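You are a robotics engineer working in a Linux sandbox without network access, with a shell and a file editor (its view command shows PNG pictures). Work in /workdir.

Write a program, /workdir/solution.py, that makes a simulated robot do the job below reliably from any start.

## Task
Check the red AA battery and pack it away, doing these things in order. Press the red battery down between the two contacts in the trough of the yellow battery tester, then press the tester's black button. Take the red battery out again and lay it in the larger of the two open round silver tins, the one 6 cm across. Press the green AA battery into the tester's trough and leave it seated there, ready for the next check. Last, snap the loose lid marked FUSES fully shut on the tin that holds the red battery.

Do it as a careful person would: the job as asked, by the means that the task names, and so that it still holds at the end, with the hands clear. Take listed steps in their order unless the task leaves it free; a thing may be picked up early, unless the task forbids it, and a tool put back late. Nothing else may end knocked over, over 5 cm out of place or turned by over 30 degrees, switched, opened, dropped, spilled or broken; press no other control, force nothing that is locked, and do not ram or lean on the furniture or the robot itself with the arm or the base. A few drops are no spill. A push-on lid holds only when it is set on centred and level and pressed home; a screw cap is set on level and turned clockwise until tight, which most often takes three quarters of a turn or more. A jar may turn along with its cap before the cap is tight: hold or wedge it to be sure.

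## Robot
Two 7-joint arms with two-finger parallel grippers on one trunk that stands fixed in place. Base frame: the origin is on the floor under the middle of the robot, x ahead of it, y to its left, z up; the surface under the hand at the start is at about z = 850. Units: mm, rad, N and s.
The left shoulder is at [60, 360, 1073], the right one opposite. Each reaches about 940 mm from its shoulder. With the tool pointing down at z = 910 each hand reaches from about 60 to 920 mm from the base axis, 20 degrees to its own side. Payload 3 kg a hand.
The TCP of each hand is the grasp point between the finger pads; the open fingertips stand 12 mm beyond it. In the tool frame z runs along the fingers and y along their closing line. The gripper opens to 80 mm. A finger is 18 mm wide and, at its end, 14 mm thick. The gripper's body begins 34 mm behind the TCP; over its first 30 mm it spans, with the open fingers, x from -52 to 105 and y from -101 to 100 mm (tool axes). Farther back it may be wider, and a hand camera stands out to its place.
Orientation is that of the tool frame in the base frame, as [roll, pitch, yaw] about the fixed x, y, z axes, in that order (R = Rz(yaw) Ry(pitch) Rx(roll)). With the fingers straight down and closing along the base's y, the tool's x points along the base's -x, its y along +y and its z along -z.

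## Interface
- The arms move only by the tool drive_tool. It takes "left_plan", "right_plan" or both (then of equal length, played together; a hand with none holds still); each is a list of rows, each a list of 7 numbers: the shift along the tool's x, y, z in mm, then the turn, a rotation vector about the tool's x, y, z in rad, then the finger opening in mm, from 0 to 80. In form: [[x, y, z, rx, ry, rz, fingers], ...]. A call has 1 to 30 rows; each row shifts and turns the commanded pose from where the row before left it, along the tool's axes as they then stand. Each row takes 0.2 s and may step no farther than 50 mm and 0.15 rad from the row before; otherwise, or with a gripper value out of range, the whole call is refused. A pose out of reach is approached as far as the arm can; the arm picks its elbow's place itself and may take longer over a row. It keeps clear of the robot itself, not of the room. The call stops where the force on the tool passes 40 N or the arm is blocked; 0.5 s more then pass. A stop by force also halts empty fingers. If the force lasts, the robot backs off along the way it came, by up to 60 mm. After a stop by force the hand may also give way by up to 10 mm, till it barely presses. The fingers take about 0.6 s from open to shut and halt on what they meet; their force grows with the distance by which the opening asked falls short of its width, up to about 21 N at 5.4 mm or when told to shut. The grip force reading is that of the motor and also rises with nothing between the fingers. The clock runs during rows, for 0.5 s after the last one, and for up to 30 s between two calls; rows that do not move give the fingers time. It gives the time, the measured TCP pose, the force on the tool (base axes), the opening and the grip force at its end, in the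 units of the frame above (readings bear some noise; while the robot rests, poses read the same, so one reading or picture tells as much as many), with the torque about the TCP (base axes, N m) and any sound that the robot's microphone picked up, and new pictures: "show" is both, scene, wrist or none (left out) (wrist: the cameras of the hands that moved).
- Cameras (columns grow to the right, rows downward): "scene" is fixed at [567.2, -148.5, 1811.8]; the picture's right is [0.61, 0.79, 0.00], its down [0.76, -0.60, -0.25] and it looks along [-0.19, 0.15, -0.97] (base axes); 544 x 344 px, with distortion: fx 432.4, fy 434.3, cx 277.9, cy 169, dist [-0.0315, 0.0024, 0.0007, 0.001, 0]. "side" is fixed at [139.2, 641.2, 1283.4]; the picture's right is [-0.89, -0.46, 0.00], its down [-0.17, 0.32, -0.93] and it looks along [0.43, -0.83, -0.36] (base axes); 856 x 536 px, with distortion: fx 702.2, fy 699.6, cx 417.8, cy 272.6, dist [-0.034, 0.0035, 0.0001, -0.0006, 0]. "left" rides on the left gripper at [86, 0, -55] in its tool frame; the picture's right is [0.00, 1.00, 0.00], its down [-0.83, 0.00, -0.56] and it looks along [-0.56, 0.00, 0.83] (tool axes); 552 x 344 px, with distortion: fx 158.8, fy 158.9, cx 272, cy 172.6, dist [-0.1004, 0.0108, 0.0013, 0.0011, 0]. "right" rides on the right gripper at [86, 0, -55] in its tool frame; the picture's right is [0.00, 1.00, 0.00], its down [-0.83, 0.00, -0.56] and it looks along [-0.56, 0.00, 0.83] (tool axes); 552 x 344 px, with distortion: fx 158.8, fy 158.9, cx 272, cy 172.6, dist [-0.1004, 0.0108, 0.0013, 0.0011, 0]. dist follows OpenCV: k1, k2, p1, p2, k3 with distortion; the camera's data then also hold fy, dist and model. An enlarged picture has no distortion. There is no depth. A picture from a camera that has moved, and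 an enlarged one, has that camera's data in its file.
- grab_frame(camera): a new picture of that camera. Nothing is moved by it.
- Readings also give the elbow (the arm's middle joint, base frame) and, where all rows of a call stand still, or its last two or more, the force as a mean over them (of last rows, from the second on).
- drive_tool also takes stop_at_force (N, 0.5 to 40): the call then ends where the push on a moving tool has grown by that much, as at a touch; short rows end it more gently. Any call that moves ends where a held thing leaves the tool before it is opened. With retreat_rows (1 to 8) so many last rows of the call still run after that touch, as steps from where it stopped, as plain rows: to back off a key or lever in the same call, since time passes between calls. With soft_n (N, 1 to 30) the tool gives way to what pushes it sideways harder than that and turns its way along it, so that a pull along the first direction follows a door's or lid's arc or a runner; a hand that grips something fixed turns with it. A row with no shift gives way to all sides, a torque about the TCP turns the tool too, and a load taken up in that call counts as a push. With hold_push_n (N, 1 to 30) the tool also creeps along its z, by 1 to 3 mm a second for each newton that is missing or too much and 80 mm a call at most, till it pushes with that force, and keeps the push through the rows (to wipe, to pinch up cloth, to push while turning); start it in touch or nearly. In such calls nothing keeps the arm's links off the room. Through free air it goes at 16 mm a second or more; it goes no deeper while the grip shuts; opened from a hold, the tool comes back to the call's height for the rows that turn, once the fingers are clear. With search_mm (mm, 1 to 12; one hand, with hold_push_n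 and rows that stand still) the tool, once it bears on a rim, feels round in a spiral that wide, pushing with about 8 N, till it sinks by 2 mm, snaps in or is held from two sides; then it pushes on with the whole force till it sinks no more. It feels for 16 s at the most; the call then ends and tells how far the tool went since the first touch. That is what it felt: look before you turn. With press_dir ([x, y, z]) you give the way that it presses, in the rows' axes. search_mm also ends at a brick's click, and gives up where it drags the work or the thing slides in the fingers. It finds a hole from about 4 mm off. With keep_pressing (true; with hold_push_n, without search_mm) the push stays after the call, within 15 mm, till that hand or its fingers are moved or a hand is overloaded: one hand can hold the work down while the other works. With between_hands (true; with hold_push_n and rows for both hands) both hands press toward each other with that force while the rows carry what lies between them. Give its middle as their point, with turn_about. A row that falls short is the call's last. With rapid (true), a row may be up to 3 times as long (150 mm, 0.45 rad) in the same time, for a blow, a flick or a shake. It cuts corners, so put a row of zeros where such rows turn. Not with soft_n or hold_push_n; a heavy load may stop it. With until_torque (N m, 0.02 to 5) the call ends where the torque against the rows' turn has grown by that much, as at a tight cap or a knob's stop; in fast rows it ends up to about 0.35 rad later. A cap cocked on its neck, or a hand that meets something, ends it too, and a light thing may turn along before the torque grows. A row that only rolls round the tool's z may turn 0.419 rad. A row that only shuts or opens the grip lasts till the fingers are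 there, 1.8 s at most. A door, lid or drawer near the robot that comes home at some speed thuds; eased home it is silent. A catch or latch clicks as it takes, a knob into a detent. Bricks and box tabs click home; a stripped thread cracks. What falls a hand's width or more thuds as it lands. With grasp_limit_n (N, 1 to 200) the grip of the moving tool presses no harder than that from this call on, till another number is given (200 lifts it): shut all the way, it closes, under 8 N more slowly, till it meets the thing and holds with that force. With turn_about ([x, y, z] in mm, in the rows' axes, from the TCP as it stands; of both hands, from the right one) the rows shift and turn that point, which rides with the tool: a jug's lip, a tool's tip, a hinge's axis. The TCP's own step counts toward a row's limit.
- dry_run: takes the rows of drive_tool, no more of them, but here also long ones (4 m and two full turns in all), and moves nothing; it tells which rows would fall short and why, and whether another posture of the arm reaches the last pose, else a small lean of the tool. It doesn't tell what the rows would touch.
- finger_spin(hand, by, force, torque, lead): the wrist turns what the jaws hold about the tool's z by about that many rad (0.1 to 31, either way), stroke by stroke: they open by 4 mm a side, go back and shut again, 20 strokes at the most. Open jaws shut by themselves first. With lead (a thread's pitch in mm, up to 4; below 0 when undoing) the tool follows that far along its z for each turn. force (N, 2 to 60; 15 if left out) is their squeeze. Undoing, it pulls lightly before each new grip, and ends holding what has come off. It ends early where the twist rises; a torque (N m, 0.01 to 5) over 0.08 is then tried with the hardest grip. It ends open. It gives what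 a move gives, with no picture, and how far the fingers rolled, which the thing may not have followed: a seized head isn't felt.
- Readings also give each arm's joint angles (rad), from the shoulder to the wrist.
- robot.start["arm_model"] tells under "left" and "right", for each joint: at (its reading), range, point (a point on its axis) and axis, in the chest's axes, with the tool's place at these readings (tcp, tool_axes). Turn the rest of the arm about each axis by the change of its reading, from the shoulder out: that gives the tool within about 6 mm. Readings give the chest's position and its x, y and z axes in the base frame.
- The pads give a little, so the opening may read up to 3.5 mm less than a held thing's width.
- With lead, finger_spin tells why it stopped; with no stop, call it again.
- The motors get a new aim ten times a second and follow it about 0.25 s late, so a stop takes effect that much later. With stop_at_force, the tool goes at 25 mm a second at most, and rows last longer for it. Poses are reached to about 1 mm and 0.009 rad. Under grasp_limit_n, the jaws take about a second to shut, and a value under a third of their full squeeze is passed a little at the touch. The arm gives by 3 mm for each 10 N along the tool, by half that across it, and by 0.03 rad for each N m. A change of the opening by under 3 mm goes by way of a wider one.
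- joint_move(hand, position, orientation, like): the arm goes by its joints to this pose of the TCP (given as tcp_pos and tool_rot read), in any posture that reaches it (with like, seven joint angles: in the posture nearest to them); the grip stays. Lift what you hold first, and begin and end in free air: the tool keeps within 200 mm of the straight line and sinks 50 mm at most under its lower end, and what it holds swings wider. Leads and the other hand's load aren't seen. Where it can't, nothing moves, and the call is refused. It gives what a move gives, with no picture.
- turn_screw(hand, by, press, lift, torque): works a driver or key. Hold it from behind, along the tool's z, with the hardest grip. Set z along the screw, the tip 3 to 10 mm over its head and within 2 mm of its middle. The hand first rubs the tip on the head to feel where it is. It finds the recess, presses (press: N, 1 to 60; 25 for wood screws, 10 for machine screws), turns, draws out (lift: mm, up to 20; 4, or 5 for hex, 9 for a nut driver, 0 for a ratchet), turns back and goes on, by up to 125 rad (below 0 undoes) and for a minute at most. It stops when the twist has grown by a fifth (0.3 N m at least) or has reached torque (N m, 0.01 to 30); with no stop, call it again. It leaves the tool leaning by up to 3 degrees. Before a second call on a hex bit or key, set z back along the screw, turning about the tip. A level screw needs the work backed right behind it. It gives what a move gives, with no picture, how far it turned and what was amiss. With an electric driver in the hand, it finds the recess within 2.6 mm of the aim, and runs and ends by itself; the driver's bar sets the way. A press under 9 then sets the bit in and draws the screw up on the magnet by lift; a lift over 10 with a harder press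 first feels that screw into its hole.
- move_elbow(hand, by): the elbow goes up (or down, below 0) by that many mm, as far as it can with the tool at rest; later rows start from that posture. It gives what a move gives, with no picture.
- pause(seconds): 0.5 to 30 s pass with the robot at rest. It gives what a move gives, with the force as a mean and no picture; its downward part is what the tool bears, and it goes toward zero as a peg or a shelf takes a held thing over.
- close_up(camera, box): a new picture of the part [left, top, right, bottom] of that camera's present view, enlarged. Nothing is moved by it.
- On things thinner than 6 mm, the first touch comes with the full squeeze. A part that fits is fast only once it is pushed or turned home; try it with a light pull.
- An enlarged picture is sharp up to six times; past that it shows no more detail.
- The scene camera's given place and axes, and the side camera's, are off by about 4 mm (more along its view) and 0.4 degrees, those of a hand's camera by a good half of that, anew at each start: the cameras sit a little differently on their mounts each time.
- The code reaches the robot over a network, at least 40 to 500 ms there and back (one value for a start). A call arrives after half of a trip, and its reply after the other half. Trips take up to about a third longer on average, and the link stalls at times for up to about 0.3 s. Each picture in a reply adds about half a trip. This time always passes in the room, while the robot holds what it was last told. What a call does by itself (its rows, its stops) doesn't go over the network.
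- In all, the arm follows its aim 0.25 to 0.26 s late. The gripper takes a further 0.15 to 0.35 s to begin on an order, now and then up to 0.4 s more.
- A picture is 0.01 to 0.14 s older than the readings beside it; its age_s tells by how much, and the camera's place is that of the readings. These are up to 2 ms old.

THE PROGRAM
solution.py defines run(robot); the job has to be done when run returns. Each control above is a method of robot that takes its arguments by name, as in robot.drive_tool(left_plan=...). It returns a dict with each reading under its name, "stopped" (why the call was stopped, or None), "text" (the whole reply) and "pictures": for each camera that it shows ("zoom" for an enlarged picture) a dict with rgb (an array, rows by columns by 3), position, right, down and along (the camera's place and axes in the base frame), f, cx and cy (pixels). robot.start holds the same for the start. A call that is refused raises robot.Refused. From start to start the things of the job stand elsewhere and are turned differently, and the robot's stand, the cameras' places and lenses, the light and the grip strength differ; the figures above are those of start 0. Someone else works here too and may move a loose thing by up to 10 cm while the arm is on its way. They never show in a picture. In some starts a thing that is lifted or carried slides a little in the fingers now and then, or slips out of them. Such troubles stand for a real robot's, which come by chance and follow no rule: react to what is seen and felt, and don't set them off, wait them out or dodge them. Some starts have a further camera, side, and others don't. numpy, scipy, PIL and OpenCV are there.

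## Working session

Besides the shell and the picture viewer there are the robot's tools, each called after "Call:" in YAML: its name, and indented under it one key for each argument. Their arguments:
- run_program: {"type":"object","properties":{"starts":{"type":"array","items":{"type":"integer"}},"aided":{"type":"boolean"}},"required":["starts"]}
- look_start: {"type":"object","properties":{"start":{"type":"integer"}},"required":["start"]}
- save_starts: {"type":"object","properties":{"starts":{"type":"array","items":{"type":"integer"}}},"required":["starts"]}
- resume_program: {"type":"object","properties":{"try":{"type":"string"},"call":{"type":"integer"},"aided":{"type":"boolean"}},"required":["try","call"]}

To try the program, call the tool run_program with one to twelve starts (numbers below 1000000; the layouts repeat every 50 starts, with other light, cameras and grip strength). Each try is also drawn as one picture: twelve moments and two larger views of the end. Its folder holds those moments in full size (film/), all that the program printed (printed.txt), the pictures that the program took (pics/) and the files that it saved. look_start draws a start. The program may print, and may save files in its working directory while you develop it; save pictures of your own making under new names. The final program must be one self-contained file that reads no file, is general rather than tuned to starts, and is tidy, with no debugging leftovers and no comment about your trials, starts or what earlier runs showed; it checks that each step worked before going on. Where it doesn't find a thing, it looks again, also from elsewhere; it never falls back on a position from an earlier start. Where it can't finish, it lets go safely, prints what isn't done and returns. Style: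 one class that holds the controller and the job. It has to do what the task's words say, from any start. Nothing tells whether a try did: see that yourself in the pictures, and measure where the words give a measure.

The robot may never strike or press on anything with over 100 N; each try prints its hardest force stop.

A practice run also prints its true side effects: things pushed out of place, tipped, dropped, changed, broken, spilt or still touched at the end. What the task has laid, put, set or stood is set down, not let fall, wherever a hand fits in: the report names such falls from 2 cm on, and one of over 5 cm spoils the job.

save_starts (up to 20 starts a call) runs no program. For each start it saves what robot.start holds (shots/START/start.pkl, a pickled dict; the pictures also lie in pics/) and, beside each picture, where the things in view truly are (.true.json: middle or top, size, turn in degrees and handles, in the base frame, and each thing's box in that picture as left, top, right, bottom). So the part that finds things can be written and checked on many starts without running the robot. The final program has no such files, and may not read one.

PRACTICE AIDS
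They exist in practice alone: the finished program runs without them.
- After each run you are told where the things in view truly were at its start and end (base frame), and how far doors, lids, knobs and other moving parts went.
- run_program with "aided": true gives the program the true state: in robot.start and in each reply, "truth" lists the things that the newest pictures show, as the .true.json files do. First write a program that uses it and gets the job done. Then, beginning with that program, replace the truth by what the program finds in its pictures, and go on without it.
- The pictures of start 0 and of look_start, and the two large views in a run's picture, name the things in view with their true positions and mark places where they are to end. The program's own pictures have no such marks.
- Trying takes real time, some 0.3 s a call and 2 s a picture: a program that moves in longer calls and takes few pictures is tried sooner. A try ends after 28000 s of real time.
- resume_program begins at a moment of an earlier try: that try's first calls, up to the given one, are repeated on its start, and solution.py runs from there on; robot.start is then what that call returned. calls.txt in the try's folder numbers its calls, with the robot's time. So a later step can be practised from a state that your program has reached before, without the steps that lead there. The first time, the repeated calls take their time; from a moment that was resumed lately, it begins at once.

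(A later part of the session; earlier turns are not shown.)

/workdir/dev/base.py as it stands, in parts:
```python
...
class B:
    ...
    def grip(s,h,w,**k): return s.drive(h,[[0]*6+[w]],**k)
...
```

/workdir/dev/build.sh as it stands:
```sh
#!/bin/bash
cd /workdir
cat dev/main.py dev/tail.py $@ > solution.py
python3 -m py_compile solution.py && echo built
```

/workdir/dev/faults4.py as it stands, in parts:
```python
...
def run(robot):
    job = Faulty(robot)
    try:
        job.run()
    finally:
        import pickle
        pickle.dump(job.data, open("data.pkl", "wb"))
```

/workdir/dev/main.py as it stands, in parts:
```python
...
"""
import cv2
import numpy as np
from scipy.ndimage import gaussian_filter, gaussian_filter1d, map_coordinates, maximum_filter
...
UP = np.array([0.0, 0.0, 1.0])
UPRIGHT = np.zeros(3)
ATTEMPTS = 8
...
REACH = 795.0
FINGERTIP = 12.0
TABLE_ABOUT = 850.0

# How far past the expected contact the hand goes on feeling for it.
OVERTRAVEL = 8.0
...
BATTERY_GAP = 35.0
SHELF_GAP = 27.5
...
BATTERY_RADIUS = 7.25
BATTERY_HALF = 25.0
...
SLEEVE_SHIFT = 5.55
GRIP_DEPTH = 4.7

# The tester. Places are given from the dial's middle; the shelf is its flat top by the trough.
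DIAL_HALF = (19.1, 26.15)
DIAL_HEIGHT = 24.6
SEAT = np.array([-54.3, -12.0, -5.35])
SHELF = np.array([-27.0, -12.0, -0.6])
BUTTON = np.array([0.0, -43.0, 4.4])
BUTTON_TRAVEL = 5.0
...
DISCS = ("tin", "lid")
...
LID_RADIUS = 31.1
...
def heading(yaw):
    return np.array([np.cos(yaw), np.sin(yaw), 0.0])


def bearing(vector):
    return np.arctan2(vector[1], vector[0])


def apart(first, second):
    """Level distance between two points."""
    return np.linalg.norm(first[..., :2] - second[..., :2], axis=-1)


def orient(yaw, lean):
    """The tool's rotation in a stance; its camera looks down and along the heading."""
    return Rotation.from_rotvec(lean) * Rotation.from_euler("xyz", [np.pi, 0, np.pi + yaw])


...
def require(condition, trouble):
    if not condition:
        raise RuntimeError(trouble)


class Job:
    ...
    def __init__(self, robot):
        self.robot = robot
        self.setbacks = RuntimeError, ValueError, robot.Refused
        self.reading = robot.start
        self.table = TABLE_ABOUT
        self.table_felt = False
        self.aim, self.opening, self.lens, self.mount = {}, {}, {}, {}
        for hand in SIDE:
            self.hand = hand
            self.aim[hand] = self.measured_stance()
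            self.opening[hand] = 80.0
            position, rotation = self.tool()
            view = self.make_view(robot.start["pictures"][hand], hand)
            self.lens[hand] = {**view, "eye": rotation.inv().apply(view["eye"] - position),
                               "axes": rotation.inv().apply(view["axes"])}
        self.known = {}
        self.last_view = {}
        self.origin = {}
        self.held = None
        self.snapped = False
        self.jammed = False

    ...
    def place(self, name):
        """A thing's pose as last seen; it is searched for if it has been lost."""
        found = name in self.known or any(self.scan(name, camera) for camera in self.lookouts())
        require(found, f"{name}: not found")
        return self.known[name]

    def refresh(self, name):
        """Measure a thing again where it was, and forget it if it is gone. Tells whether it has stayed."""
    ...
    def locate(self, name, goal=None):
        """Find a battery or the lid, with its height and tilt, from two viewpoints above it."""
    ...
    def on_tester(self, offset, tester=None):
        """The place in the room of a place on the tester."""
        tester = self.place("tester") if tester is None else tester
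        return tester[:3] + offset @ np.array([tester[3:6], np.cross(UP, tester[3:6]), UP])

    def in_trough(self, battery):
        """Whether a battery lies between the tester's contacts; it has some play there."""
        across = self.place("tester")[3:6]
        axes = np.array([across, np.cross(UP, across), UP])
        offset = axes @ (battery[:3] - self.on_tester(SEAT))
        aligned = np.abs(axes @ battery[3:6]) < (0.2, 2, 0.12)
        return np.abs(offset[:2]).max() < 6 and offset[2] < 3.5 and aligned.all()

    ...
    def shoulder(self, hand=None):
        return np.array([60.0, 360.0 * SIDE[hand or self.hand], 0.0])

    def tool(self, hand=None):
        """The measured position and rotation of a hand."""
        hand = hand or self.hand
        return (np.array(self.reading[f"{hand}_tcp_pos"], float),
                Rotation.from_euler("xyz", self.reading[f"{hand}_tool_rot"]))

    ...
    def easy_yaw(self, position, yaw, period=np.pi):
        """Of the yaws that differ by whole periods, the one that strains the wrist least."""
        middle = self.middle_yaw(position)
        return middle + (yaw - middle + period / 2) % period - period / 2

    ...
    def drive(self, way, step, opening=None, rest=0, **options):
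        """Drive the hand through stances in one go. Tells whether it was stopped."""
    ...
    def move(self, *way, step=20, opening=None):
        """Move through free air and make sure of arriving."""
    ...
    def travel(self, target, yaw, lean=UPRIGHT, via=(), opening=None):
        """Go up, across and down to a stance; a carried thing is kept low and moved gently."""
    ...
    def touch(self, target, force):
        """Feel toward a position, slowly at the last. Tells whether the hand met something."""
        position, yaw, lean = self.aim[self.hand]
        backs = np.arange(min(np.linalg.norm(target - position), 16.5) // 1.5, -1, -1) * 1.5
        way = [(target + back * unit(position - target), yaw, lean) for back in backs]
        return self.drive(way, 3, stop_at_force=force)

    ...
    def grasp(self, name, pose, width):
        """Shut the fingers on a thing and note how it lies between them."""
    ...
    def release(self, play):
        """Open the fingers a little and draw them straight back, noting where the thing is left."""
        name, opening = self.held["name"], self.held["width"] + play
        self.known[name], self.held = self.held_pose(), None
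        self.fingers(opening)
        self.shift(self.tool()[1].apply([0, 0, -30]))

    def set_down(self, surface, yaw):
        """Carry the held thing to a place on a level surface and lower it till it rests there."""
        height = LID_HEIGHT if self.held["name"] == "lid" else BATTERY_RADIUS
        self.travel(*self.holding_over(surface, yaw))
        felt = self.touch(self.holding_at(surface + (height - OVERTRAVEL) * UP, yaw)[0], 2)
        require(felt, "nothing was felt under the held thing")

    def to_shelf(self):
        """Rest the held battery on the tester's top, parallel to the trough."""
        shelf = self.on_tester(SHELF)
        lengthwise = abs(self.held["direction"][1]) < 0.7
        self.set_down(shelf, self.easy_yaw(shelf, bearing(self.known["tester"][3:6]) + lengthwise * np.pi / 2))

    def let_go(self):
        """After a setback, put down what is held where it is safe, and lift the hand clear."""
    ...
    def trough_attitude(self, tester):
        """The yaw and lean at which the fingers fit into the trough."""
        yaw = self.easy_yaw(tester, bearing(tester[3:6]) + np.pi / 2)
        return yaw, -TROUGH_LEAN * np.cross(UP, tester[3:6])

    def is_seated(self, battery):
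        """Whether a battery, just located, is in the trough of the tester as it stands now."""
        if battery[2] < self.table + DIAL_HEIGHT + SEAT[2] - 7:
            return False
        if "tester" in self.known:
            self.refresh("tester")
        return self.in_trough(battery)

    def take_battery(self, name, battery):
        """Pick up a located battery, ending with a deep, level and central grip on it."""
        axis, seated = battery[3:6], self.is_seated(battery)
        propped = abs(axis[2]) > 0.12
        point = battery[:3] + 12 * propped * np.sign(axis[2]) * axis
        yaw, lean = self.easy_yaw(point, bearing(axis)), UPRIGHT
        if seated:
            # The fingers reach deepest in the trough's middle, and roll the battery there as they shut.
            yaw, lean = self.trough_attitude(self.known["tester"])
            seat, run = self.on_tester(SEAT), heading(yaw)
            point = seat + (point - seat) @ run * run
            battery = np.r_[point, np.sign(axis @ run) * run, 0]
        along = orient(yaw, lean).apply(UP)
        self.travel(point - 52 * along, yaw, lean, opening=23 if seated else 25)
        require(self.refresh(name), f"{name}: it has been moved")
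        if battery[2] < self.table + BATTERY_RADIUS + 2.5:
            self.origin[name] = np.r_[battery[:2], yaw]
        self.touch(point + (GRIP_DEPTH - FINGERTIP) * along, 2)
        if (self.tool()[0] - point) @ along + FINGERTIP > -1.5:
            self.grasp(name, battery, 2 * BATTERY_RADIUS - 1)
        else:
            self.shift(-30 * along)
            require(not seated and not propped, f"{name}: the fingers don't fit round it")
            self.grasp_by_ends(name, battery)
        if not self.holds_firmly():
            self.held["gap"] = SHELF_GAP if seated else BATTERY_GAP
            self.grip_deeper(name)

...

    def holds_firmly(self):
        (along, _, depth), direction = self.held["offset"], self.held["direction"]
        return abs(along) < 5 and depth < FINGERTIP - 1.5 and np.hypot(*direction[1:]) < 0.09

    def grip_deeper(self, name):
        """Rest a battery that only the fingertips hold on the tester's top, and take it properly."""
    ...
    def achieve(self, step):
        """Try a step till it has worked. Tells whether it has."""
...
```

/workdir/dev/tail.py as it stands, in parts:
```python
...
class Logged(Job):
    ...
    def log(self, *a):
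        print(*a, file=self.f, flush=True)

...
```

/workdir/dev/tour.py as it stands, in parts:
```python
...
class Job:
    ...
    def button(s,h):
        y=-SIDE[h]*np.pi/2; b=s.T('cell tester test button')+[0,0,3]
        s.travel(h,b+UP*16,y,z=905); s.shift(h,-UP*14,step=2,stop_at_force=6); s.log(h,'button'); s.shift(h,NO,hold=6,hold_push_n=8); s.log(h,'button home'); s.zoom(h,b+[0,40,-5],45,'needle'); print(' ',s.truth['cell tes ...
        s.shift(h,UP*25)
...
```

```bash
cd /workdir && python3 - <<'E'
p='dev/main.py'
s=open(p).read()
def rep(a,b):
    global s
    assert s.count(a)==1,(a,s.count(a))
    s=s.replace(a,b)

rep('''FINGERTIP = 12.0
TABLE_ABOUT''','''FINGERTIP = 12.0
FINGER_WIDTH = 18.0
FINGER_THICKNESS = 14.0
TABLE_ABOUT''')
rep('''GRIP_DEPTH = 4.7
''','''GRIP_DEPTH = 4.7
GRIP_PLAY = 5.25
''')
rep('''DIAL_HEIGHT = 24.6
''','''DIAL_HEIGHT = 24.6
CASE_MIDDLE = np.array([-21.3, -12.0, 0.0])
CASE_HALF = (46.0, 45.0)
''')
rep('''    def in_trough(self, battery):''','''    def room(self, name, points):
        """How far points lie outside the tester, the tin or the lid, as seen from above."""
        if name in DISCS:
            return apart(points, self.known[name]) - LID_RADIUS
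        across = self.known[name][3:6]
        offsets = (points - self.on_tester(CASE_MIDDLE)) @ np.array([across, np.cross(UP, across)]).T
        return (np.abs(offsets) - CASE_HALF).max(-1)

    def neighbours(self, battery):
        """The things that stand close beside a battery, measured again."""
        near = [name for name in ("tester", *DISCS) if name in self.known and 0 < self.room(name, battery[:3]) < 40]
        for name in near:
            self.refresh(name)
        return [name for name in near if name in self.known]

    def in_trough(self, battery):''')
rep('''        """Rest the held battery on the tester's top, parallel to the trough."""
        shelf = self.on_tester(SHELF)
        lengthwise = abs(self.held["direction"][1]) < 0.7
        self.set_down(shelf, self.easy_yaw(shelf, bearing(self.known["tester"][3:6]) + lengthwise * np.pi / 2))
''','''        """Rest the held battery on the tester's top, along the trough, keeping the fingers off the button."""
        shelf, across = self.on_tester(SHELF), self.known["tester"][3:6]
        lengthwise = abs(self.held["direction"][1]) < 0.7
        yaw, run = self.easy_yaw(shelf, bearing(across) + lengthwise * np.pi / 2), np.cross(UP, across)
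        self.set_down(shelf + max(orient(yaw, UPRIGHT).apply(self.held["offset"]) @ run, 0) * run, yaw)
''')
a=s.index('    def take_battery(self, name, battery):')
b=s.index('    def holds_firmly(self):')
s=s[:a]+'''    def free_grips(self, battery):
        """The grips for which there is room round a level battery, the best first, as point, run and width.

        It is taken by its middle if it can be, else by its two ends or by its sides near one end.
        """
        neighbours = self.neighbours(battery)
        axis = heading(bearing(battery[3:6]))
        kinds = [(axis, 2 * BATTERY_RADIUS, (0,), 2)]
        for sign in (-1, 1):
            kinds += [(sign * np.cross(UP, axis), 2 * BATTERY_HALF, (3, 5, 7, 9), 0),
                      (sign * axis, 2 * BATTERY_RADIUS, (15, 18, 21, 24), 0)]
        grips = []
        for run, width, shifts, bonus in kinds:
            closing = np.cross(UP, run)
            tips = np.array([ahead * run + sign * (width / 2 + GRIP_PLAY + out) * closing
                             for ahead in np.linspace(-0.5, 0.5, 7) * FINGER_WIDTH
                             for out in np.linspace(0, FINGER_THICKNESS, 5) for sign in (-1, 1)])
            options = []
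            for shift, aside in product(shifts, np.linspace(-4.5, 4.5, 19)):
                point = battery[:3] + shift * run + aside * closing
                room = min(3, GRIP_PLAY - abs(aside), *(self.room(name, point + tips).min() for name in neighbours))
                if room > -1:
                    options.append((room + bonus - 0.05 * (shift + abs(aside)), point, run, width))
            grips += sorted(options, key=lambda option: -option[0])[:1]
        return [grip[1:] for grip in sorted(grips, key=lambda grip: -grip[0])]

    def take_battery(self, name, battery):
        """Pick up a located battery, ending with a deep, level and central grip on it."""
        axis, seated = battery[3:6], self.is_seated(battery)
        lean, play = UPRIGHT, GRIP_PLAY
        if seated:
            # The fingers reach deepest in the trough's middle, and roll the battery there as they shut.
            yaw, lean = self.trough_attitude(self.known["tester"])
            seat, run, play = self.on_tester(SEAT), heading(yaw), GRIP_PLAY - 1
            battery = np.r_[seat + (battery[:3] - seat) @ run * run, np.sign(axis @ run) * run, 0]
            grips = [(battery[:3], run, 2 * BATTERY_RADIUS)]
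        elif abs(axis[2]) > 0.12:
            grips = [(battery[:3] + 12 * np.sign(axis[2]) * axis, axis, 2 * BATTERY_RADIUS)]
        else:
            grips = self.free_grips(battery)
        for point, run, width in grips:
            yaw = self.easy_yaw(self.known["tester"] if seated else point, bearing(run))
            along = orient(yaw, lean).apply(UP)
            self.travel(point - 52 * along, yaw, lean, opening=width + 2 * play)
            require(self.refresh(name), f"{name}: it has been moved")
            self.touch(point + (GRIP_DEPTH - FINGERTIP) * along, 2)
            if (self.tool()[0] - point) @ along + FINGERTIP > -1.5:
                break
            self.shift(-30 * along)
        else:
            raise RuntimeError(f"{name}: the fingers don't fit round it")
        if battery[2] < self.table + BATTERY_RADIUS + 2.5 and apart(point, battery) < 2:
            self.origin[name] = np.r_[battery[:2], yaw]
        self.grasp(name, battery, width - 1)
        if not self.holds_firmly():
            self.held["gap"] = SHELF_GAP if seated else BATTERY_GAP
            self.grip_deeper(name)

'''+s[b:]
rep('''import cv2
import numpy''','''from itertools import product

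import cv2
import numpy''')
open(p,'w').write(s)
E
cat > dev/cramp.py <<'E'


class Cramped(Logged):
    """Rolls the green battery against the tester or the tin at a slant, then takes it again."""
    def pick(self):
        for k in range(ATTEMPTS):
            try:
                self.take_battery("green", self.locate("green", "tester"))
                return k
            except self.setbacks as e:
                self.log("!!!!", repr(e))
                if not isinstance(e, RuntimeError):
                    _tb.print_exc(file=self.f)
                self.let_go()
        return None

    def free_grips(self, battery):
        out = super().free_grips(battery)
        self.log("       GRIPS", [(round(w), round(float((p - battery[:3]) @ r), 1), round(float((p - battery[:3]) @ np.cross(UP, r)), 1)) for p, r, w in out])
        return out

    def stage(self, rng):
        for _ in range(200):
            wall = rng.choice(WALLS)
            slant = np.radians(rng.uniform(*SLANTS)) * rng.choice([-1, 1])
            across = self.place("tester")[3:6]
            if wall == "tin":
                out = heading(rng.uniform(0, 2 * np.pi))
                foot = self.place("tin")[:3] + 31 * out
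            else:
                out = {"front": -across, "left": np.cross(UP, across), "right": -np.cross(UP, across)}[wall]
                foot = self.on_tester(CASE_MIDDLE) + (46 if wall == "front" else 45) * out + rng.uniform(-40, 40) * np.cross(UP, out)
            foot[2] = self.table
            push = -heading(bearing(out) + slant)
            axis = np.cross(UP, push)
            axis *= np.sign(axis @ out)
            centre = foot + 25 * axis - 7.6 * push
            staged = centre - 24 * push
            others = [n for n in ("tester", "tin", "lid") if n in self.known]
            ok = all(self.room(n, q) > r for n in others for q, r in ((staged, 29), (staged - 22 * push, 25), (centre, 7), (centre + 20 * axis, 7)))
            if ok and apart(staged, self.shoulder()) < REACH - 40 and staged[0] < self.known["tester"][0] + 10 and staged[0] > self.known["tester"][0] - 150:
                break
        self.set_down(staged, self.easy_yaw(staged, bearing(axis)))
        self.release(5)
        yaw = self.easy_yaw(staged, bearing(push))
        low = (FINGERTIP + 3) * UP
        self.travel(staged - 22 * push + low + 40 * UP, yaw, opening=0)
        self.move((staged - 22 * push + low, yaw, UPRIGHT), step=10)
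        self.drive([(centre - 16.3 * push + low, yaw, UPRIGHT)], 1.2, stop_at_force=3)
        self.shift(-3 * push)
        self.shift(45 * UP)
        self.known["green"][:3] = centre + BATTERY_RADIUS * UP
        return wall, np.degrees(slant)

    def run(self):
        rng = np.random.default_rng(int(self.robot.start["pictures"]["scene"]["rgb"].sum()))
        self.achieve(self.survey)
        self.place("tin")
        if self.pick() is None:
            return
        for case in range(CASES):
            try:
                wall, slant = self.stage(rng)
            except self.setbacks as e:
                self.log("#### staging failed", repr(e))
                self.let_go()
                wall, slant = "?", 0
            self.log("#### CASE", case, wall, round(slant))
            k = self.pick()
            self.log("#### RESULT", case, wall, round(slant), "setbacks", k)
            print("case", wall, round(slant), "setbacks", k)
            if k is None:
                return
        self.let_go()


def run(robot):
    job = Cramped(robot)
    try:
        job.run()
    finally:
        import pickle
        pickle.dump(job.data, open("data.pkl", "wb"))


CASES = 6
WALLS = ["front", "front", "front", "left", "right", "tin"]
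SLANTS = (0, 45)
E
dev/build.sh dev/cramp.py; awk 'length($0)>112 {print FILENAME": "FNR": "length($0)}' dev/main.py
```

```text
built
dev/main.py: 571: 116
dev/main.py: 894: 116
```

Call:
run_program:
  starts: [0,1,4,6,7,10]
  aided: true

```text
start 0: the program ran to its end; ended at 483 s after 288 calls; force stops 0; side effects: none; picture: runs/041_start0/film.png
truly, at the start (base frame, mm): aa battery middle [571.0, 222.0, 857.0], turned -86.0 degrees; cell tester trough top [611.0, 120.0, 862.0], turned -90.0 degrees; cell tester test button middle [665.0, 89.0, 876.0], slid to -0.0 (shut 0.0, open 5.0); fuse tin middle [524.0, -252.0, 862.0], turned 6.0 degrees; aa battery middle [511.0, 54.0, 857.0], turned 115.0 degrees; cell tester spring contact middle [611.0, 150.0, 869.0], slid to -0.0 (shut 0.0, open 1.0); cell tester middle [644.0, 120.0, 862.0], turned -90.0 degrees; cell tester plunger contact middle [611.0, 88.0, 869.0], slid to 0.0 (shut 0.0, open 7.0); fuse tin lid middle [590.0, -160.0, 856.0], turned -90.0 degrees; kitchen scale tare button middle [764.0, 45.0, 869.0], slid to -0.0 (shut 0.0, open 2.0); pick-up magnet middle [740.0, -30.0, 872.0], turned -90.0 degrees; kitchen scale middle [850.0, 100.0, 859.0], turned -90.0 degrees; aa battery middle [737.0, 400.0, 857.0], turned -82.0 degrees; silver disc tin middle [837.0, -378.0, 871.0], turned -90.0 degrees; steel parts dish middle [925.0, 285.0, 871.0], turned -90.0 degrees; glass bowl middle [799.0, -584.0, 890.0], turned -90.0 degrees
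truly, at the end (base frame, mm): aa battery middle [571.0, 222.0, 857.0], turned -86.0 degrees; cell tester trough top [611.0, 120.0, 862.0], turned -90.0 degrees; cell tester test button middle [665.0, 89.0, 876.0], slid to -0.0 (shut 0.0, open 5.0); fuse tin middle [524.0, -252.0, 862.0], turned 6.0 degrees; aa battery middle [626.0, 64.0, 857.0], turned 9.0 degrees; cell tester plunger contact middle [611.0, 88.0, 869.0], slid to 0.0 (shut 0.0, open 7.0); cell tester middle [644.0, 120.0, 862.0], turned -90.0 degrees; kitchen scale tare button middle [764.0, 45.0, 869.0], slid to -0.0 (shut 0.0, open 2.0); pick-up magnet middle [740.0, -30.0, 872.0], turned -90.0 degrees; fuse tin lid middle [590.0, -160.0, 856.0], turned -90.0 degrees; kitchen scale middle [850.0, 100.0, 859.0], turned -90.0 degrees; eraser middle [985.0, 45.0, 856.0], turned -82.0 degrees; aa battery middle [737.0, 400.0, 857.0], turned -82.0 degrees; blue binder clip middle [983.0, -60.0, 854.0], turned -150.0 degrees; steel parts dish middle [925.0, 285.0, 871.0], turned -90.0 degrees
truly, parts that move: cell tester test button slides from 0 (shut) to 5 (open) mm: -0 at the start, -0 to -0 on the way, -0 at the end; cell tester spring contact slides from 0 (shut) to 1 (open) mm: -0 at the start, -0 to -0 on the way, -0 at the end; cell tester plunger contact slides from 0 (shut) to 7 (open) mm: 0 at the start, 0 to 0.2 on the way, 0 at the end; kitchen scale tare button slides from 0 (shut) to 2 (open) mm: -0 at the start, -0 to -0 on the way, -0 at the end
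case front 40 setbacks 1
case front -31 setbacks 0
case right -14 setbacks 1
case front 3 setbacks 1
case front -32 setbacks 0
case right 10 setbacks None

start 1: the program ran to its end; ended at 370 s after 213 calls; force stops 0; side effects: none; picture: runs/041_start1/film.png
truly, at the start (base frame, mm): aa battery middle [621.0, 229.0, 857.0], turned 133.0 degrees; cell tester trough top [611.0, 70.0, 862.0], turned -90.0 degrees; cell tester test button middle [665.0, 39.0, 876.0], slid to -0.0 (shut 0.0, open 5.0); fuse tin middle [587.0, -325.0, 862.0], turned 63.0 degrees; aa battery middle [574.0, -14.0, 857.0], turned -151.0 degrees; cell tester spring contact middle [611.0, 100.0, 869.0], slid to -0.0 (shut 0.0, open 1.0); cell tester middle [644.0, 70.0, 862.0], turned -90.0 degrees; aa battery middle [737.0, 350.0, 857.0], turned -82.0 degrees; fuse tin lid middle [590.0, -210.0, 856.0], turned -90.0 degrees; kitchen scale tare button middle [764.0, -5.0, 869.0], slid to -0.0 (shut 0.0, open 2.0); kitchen scale middle [850.0, 50.0, 859.0], turned -90.0 degrees; steel parts dish middle [925.0, 235.0, 871.0], turned -90.0 degrees; screw tin lid middle [880.0, 375.0, 867.0], turned -90.0 degrees; pick-up magnet middle [740.0, -80.0, 872.0], turned -90.0 degrees; screw tin middle [880.0, 375.0, 861.0], turned -90.0 degrees
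truly, at the end (base frame, mm): aa battery middle [621.0, 229.0, 857.0], turned 133.0 degrees; cell tester trough top [612.0, 70.0, 862.0], turned -90.0 degrees; cell tester test button middle [666.0, 39.0, 876.0], slid to -0.0 (shut 0.0, open 5.0); fuse tin middle [587.0, -325.0, 862.0], turned 63.0 degrees; aa battery middle [580.0, 126.0, 857.0], turned 109.0 degrees; cell tester spring contact middle [612.0, 100.0, 869.0], slid to -0.0 (shut 0.0, open 1.0); cell tester middle [645.0, 70.0, 862.0], turned -90.0 degrees; kitchen scale tare button middle [764.0, -5.0, 869.0], slid to -0.0 (shut 0.0, open 2.0); pick-up magnet middle [740.0, -80.0, 872.0], turned -90.0 degrees; aa battery middle [737.0, 350.0, 857.0], turned -82.0 degrees; kitchen scale middle [850.0, 50.0, 859.0], turned -90.0 degrees; fuse tin lid middle [590.0, -210.0, 856.0], turned -90.0 degrees; steel parts dish middle [925.0, 235.0, 871.0], turned -90.0 degrees; screw tin lid middle [880.0, 375.0, 867.0], turned -90.0 degrees; screw tin middle [880.0, 375.0, 861.0], turned -90.0 degrees; eraser middle [985.0, -5.0, 856.0], turned -82.0 degrees
truly, parts that move: cell tester test button slides from 0 (shut) to 5 (open) mm: -0 at the start, -0 to -0 on the way, -0 at the end; cell tester spring contact slides from 0 (shut) to 1 (open) mm: -0 at the start, -0 to -0 on the way, -0 at the end; kitchen scale tare button slides from 0 (shut) to 2 (open) mm: -0 at the start, -0 to -0 on the way, -0 at the end; cell tester plunger contact slides from 0 (shut) to 7 (open) mm: 0 at the start, 0 to 0 on the way, 0 at the end; blue binder clip jaw turns from 0 (shut) to 38 (open) degrees: -0 at the start, -0 to -0 on the way, -0 at the end
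case front -1 setbacks 1
case front -27 setbacks 1
case front 22 setbacks 0
case front 20 setbacks 1
case front 29 setbacks 1
case front 19 setbacks 0

start 4: the program ran to its end; ended at 406 s after 226 calls; force stops 0; side effects: none; picture: runs/041_start4/film.png
truly, at the start (base frame, mm): aa battery middle [573.0, 173.0, 857.0], turned 6.0 degrees; cell tester trough top [561.0, 70.0, 862.0], turned -90.0 degrees; cell tester test button middle [615.0, 39.0, 876.0], slid to -0.0 (shut 0.0, open 5.0); fuse tin middle [607.0, -39.0, 862.0], turned -39.0 degrees; aa battery middle [514.0, -14.0, 857.0], turned -178.0 degrees; fuse tin lid middle [540.0, -210.0, 856.0], turned -90.0 degrees; cell tester middle [594.0, 70.0, 862.0], turned -90.0 degrees; cell tester plunger contact middle [561.0, 38.0, 869.0], slid to 0.0 (shut 0.0, open 7.0); aa battery middle [687.0, 350.0, 857.0], turned -82.0 degrees; pick-up magnet middle [690.0, -80.0, 872.0], turned -90.0 degrees; kitchen scale tare button middle [714.0, -5.0, 869.0], slid to -0.0 (shut 0.0, open 2.0); screw tin lid middle [830.0, 375.0, 867.0], turned -90.0 degrees; kitchen scale middle [800.0, 50.0, 859.0], turned -90.0 degrees; screw tin middle [830.0, 375.0, 861.0], turned -90.0 degrees
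truly, at the end (base frame, mm): aa battery middle [573.0, 173.0, 857.0], turned 6.0 degrees; cell tester trough top [569.0, 70.0, 862.0], turned -88.0 degrees; cell tester test button middle [624.0, 41.0, 876.0], slid to -0.0 (shut 0.0, open 5.0); fuse tin middle [607.0, -39.0, 862.0], turned -39.0 degrees; aa battery middle [515.0, -14.0, 857.0], turned 2.0 degrees; cell tester plunger contact middle [570.0, 38.0, 869.0], slid to 0.0 (shut 0.0, open 7.0); cell tester spring contact middle [568.0, 100.0, 869.0], slid to -0.0 (shut 0.0, open 1.0); cell tester middle [602.0, 71.0, 862.0], turned -88.0 degrees; pick-up magnet middle [690.0, -80.0, 872.0], turned -90.0 degrees; kitchen scale tare button middle [714.0, -5.0, 869.0], slid to -0.0 (shut 0.0, open 2.0); fuse tin lid middle [540.0, -210.0, 856.0], turned -90.0 degrees; kitchen scale middle [800.0, 50.0, 859.0], turned -90.0 degrees; aa battery middle [687.0, 350.0, 857.0], turned -82.0 degrees; glass bowl middle [749.0, -634.0, 890.0], turned -90.0 degrees; eraser middle [935.0, -5.0, 856.0], turned -82.0 degrees; steel parts dish middle [875.0, 235.0, 871.0], turned -90.0 degrees
truly, parts that move: cell tester test button slides from 0 (shut) to 5 (open) mm: -0 at the start, -0 to -0 on the way, -0 at the end; cell tester plunger contact slides from 0 (shut) to 7 (open) mm: 0 at the start, 0 to 0 on the way, 0 at the end; kitchen scale tare button slides from 0 (shut) to 2 (open) mm: -0 at the start, -0 to -0 on the way, -0 at the end; cell tester spring contact slides from 0 (shut) to 1 (open) mm: -0 at the start, -0 to -0 on the way, -0 at the end
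case front -12 setbacks 0
case tin 10 setbacks 1
case front -5 setbacks 1
case front 32 setbacks 1
case front -33 setbacks 1
case front -23 setbacks 1

start 6: the program ran to its end; ended at 362 s after 213 calls; force stops 1, the hardest at 46 N; side effects: none; picture: runs/041_start6/film.png
truly, at the start (base frame, mm): aa battery middle [600.0, 109.0, 857.0], turned 87.0 degrees; cell tester trough top [611.0, 20.0, 862.0], turned -90.0 degrees; cell tester test button middle [665.0, -11.0, 876.0], slid to -0.0 (shut 0.0, open 5.0); fuse tin middle [566.0, -168.0, 862.0], turned 90.0 degrees; aa battery middle [562.0, -79.0, 857.0], turned -74.0 degrees; cell tester spring contact middle [611.0, 50.0, 869.0], slid to -0.0 (shut 0.0, open 1.0); cell tester middle [644.0, 20.0, 862.0], turned -90.0 degrees; fuse tin lid middle [590.0, -260.0, 856.0], turned -90.0 degrees; aa battery middle [737.0, 300.0, 857.0], turned -82.0 degrees; kitchen scale tare button middle [764.0, -55.0, 869.0], slid to -0.0 (shut 0.0, open 2.0); kitchen scale middle [850.0, 0.0, 859.0], turned -90.0 degrees; screw tin lid middle [880.0, 325.0, 867.0], turned -90.0 degrees; pick-up magnet middle [740.0, -130.0, 872.0], turned -90.0 degrees; screw tin middle [880.0, 325.0, 861.0], turned -90.0 degrees; steel parts dish middle [925.0, 185.0, 871.0], turned -90.0 degrees
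truly, at the end (base frame, mm): aa battery middle [610.0, 109.0, 857.0], turned 87.0 degrees; cell tester trough top [612.0, 20.0, 862.0], turned -89.0 degrees; cell tester test button middle [666.0, -11.0, 876.0], slid to -0.0 (shut 0.0, open 5.0); fuse tin middle [566.0, -168.0, 862.0], turned 90.0 degrees; aa battery middle [567.0, 99.0, 857.0], turned 179.0 degrees; cell tester spring contact middle [612.0, 50.0, 869.0], slid to -0.0 (shut 0.0, open 1.0); cell tester middle [645.0, 20.0, 862.0], turned -89.0 degrees; cell tester plunger contact middle [613.0, -12.0, 869.0], slid to 0.0 (shut 0.0, open 7.0); kitchen scale tare button middle [764.0, -55.0, 869.0], slid to -0.0 (shut 0.0, open 2.0); aa battery middle [737.0, 300.0, 857.0], turned -82.0 degrees; pick-up magnet middle [740.0, -130.0, 872.0], turned -90.0 degrees; kitchen scale middle [850.0, 0.0, 859.0], turned -90.0 degrees; fuse tin lid middle [590.0, -260.0, 856.0], turned -90.0 degrees; steel parts dish middle [925.0, 185.0, 871.0], turned -90.0 degrees; screw tin lid middle [880.0, 325.0, 867.0], turned -90.0 degrees; screw tin middle [880.0, 325.0, 861.0], turned -90.0 degrees
truly, parts that move: cell tester test button slides from 0 (shut) to 5 (open) mm: -0 at the start, -0 to -0 on the way, -0 at the end; cell tester spring contact slides from 0 (shut) to 1 (open) mm: -0 at the start, -0 to -0 on the way, -0 at the end; kitchen scale tare button slides from 0 (shut) to 2 (open) mm: -0 at the start, -0 to -0 on the way, -0 at the end; cell tester plunger contact slides from 0 (shut) to 7 (open) mm: 0 at the start, 0 to 0 on the way, 0 at the end
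case front -42 setbacks 0
case front -39 setbacks 1
case right 16 setbacks 1
case front 35 setbacks 1
case ? 0 setbacks 0
case tin 27 setbacks 1

start 7: the program ran to its end; ended at 400 s after 224 calls; force stops 0; side effects: none; picture: runs/041_start7/film.png
truly, at the start (base frame, mm): aa battery middle [576.0, 274.0, 857.0], turned 5.0 degrees; cell tester trough top [611.0, 120.0, 862.0], turned -90.0 degrees; cell tester test button middle [665.0, 89.0, 876.0], slid to -0.0 (shut 0.0, open 5.0); fuse tin middle [484.0, -96.0, 862.0], turned -1.0 degrees; aa battery middle [516.0, 25.0, 857.0], turned -180.0 degrees; fuse tin lid middle [590.0, -160.0, 856.0], turned -90.0 degrees; cell tester spring contact middle [611.0, 150.0, 869.0], slid to -0.0 (shut 0.0, open 1.0); cell tester middle [644.0, 120.0, 862.0], turned -90.0 degrees; pick-up magnet middle [740.0, -30.0, 872.0], turned -90.0 degrees; aa battery middle [737.0, 400.0, 857.0], turned -82.0 degrees; kitchen scale tare button middle [764.0, 45.0, 869.0], slid to -0.0 (shut 0.0, open 2.0)
truly, at the end (base frame, mm): aa battery middle [576.0, 274.0, 857.0], turned 5.0 degrees; cell tester trough top [612.0, 120.0, 862.0], turned -90.0 degrees; cell tester test button middle [665.0, 88.0, 876.0], slid to -0.0 (shut 0.0, open 5.0); fuse tin middle [484.0, -96.0, 862.0], turned -1.0 degrees; aa battery middle [517.0, 23.0, 857.0], turned 0.0 degrees; cell tester plunger contact middle [611.0, 88.0, 869.0], slid to 0.0 (shut 0.0, open 7.0); cell tester spring contact middle [612.0, 149.0, 869.0], slid to -0.0 (shut 0.0, open 1.0); cell tester middle [644.0, 119.0, 862.0], turned -90.0 degrees; fuse tin lid middle [590.0, -160.0, 856.0], turned -90.0 degrees; pick-up magnet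 middle [740.0, -30.0, 872.0], turned -90.0 degrees; kitchen scale tare button middle [764.0, 45.0, 869.0], slid to -0.0 (shut 0.0, open 2.0); kitchen scale middle [850.0, 100.0, 859.0], turned -90.0 degrees; aa battery middle [737.0, 400.0, 857.0], turned -82.0 degrees
truly, parts that move: cell tester test button slides from 0 (shut) to 5 (open) mm: -0 at the start, -0 to -0 on the way, -0 at the end; cell tester spring contact slides from 0 (shut) to 1 (open) mm: -0 at the start, -0 to -0 on the way, -0 at the end; kitchen scale tare button slides from 0 (shut) to 2 (open) mm: -0 at the start, -0 to -0 on the way, -0 at the end; cell tester plunger contact slides from 0 (shut) to 7 (open) mm: 0 at the start, 0 to 0 on the way, 0 at the end; large binder clip jaw turns from 0 (shut) to 38 (open) degrees: -0 at the start, -0 to -0 on the way, -0 at the end
case front -1 setbacks 1
case left -22 setbacks 1
case front 42 setbacks 0
case front -30 setbacks 1
case right -28 setbacks 1
case front 34 setbacks 1

start 10: the program ran to its end; ended at 437 s after 256 calls; force stops 0; side effects: none; picture: runs/041_start10/film.png
truly, at the start (base frame, mm): aa battery middle [547.0, 306.0, 857.0], turned -115.0 degrees; cell tester trough top [561.0, 120.0, 862.0], turned -90.0 degrees; cell tester test button middle [615.0, 89.0, 876.0], slid to -0.0 (shut 0.0, open 5.0); fuse tin middle [449.0, -55.0, 862.0], turned 69.0 degrees; aa battery middle [524.0, 29.0, 857.0], turned 0.0 degrees; fuse tin lid middle [540.0, -160.0, 856.0], turned -90.0 degrees; pick-up magnet middle [690.0, -30.0, 872.0], turned -90.0 degrees; cell tester plunger contact middle [561.0, 88.0, 869.0], slid to 0.0 (shut 0.0, open 7.0); cell tester middle [594.0, 120.0,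 862.0], turned -90.0 degrees; kitchen scale tare button middle [714.0, 45.0, 869.0], slid to -0.0 (shut 0.0, open 2.0); aa battery middle [687.0, 400.0, 857.0], turned -82.0 degrees; silver disc tin middle [787.0, -378.0, 871.0], turned -90.0 degrees; kitchen scale middle [800.0, 100.0, 859.0], turned -90.0 degrees
truly, at the end (base frame, mm): aa battery middle [547.0, 306.0, 857.0], turned -115.0 degrees; cell tester trough top [561.0, 121.0, 862.0], turned -90.0 degrees; cell tester test button middle [615.0, 89.0, 876.0], slid to -0.0 (shut 0.0, open 5.0); fuse tin middle [449.0, -55.0, 862.0], turned 69.0 degrees; aa battery middle [444.0, 19.0, 857.0], turned -1.0 degrees; cell tester plunger contact middle [561.0, 88.0, 869.0], slid to 0.0 (shut 0.0, open 7.0); cell tester spring contact middle [561.0, 150.0, 869.0], slid to -0.0 (shut 0.0, open 1.0); cell tester middle [594.0, 120.0, 862.0], turned -90.0 degrees; fuse tin lid middle [540.0, -160.0, 856.0], turned -90.0 degrees; pick-up magnet middle [690.0, -30.0, 872.0], turned -90.0 degrees; kitchen scale tare button middle [714.0, 45.0, 869.0], slid to -0.0 (shut 0.0, open 2.0); kitchen scale middle [800.0, 100.0, 859.0], turned -90.0 degrees; glass bowl middle [749.0, -584.0, 890.0], turned -90.0 degrees; small binder clip jaw middle [769.0, -598.0, 879.0], turned to -0.0 degrees (shut 0.0, open 38.0)
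truly, parts that move: cell tester test button slides from 0 (shut) to 5 (open) mm: -0 at the start, -0 to -0 on the way, -0 at the end; cell tester plunger contact slides from 0 (shut) to 7 (open) mm: 0 at the start, 0 to 0 on the way, 0 at the end; kitchen scale tare button slides from 0 (shut) to 2 (open) mm: -0 at the start, -0 to -0 on the way, -0 at the end; cell tester spring contact slides from 0 (shut) to 1 (open) mm: -0 at the start, -0 to -0 on the way, -0 at the end; small binder clip jaw turns from 0 (shut) to 38 (open) degrees: -0 at the start, -0 to -0 on the way, -0 at the end; large binder clip jaw turns from 0 (shut) to 38 (open) degrees: -0 at the start, -0 to -0 on the way, -0 at the end
case front 24 setbacks 1
case right -16 setbacks 1
case front -20 setbacks 1
case left 43 setbacks 1
case left -12 setbacks 1
case right -19 setbacks 1
```

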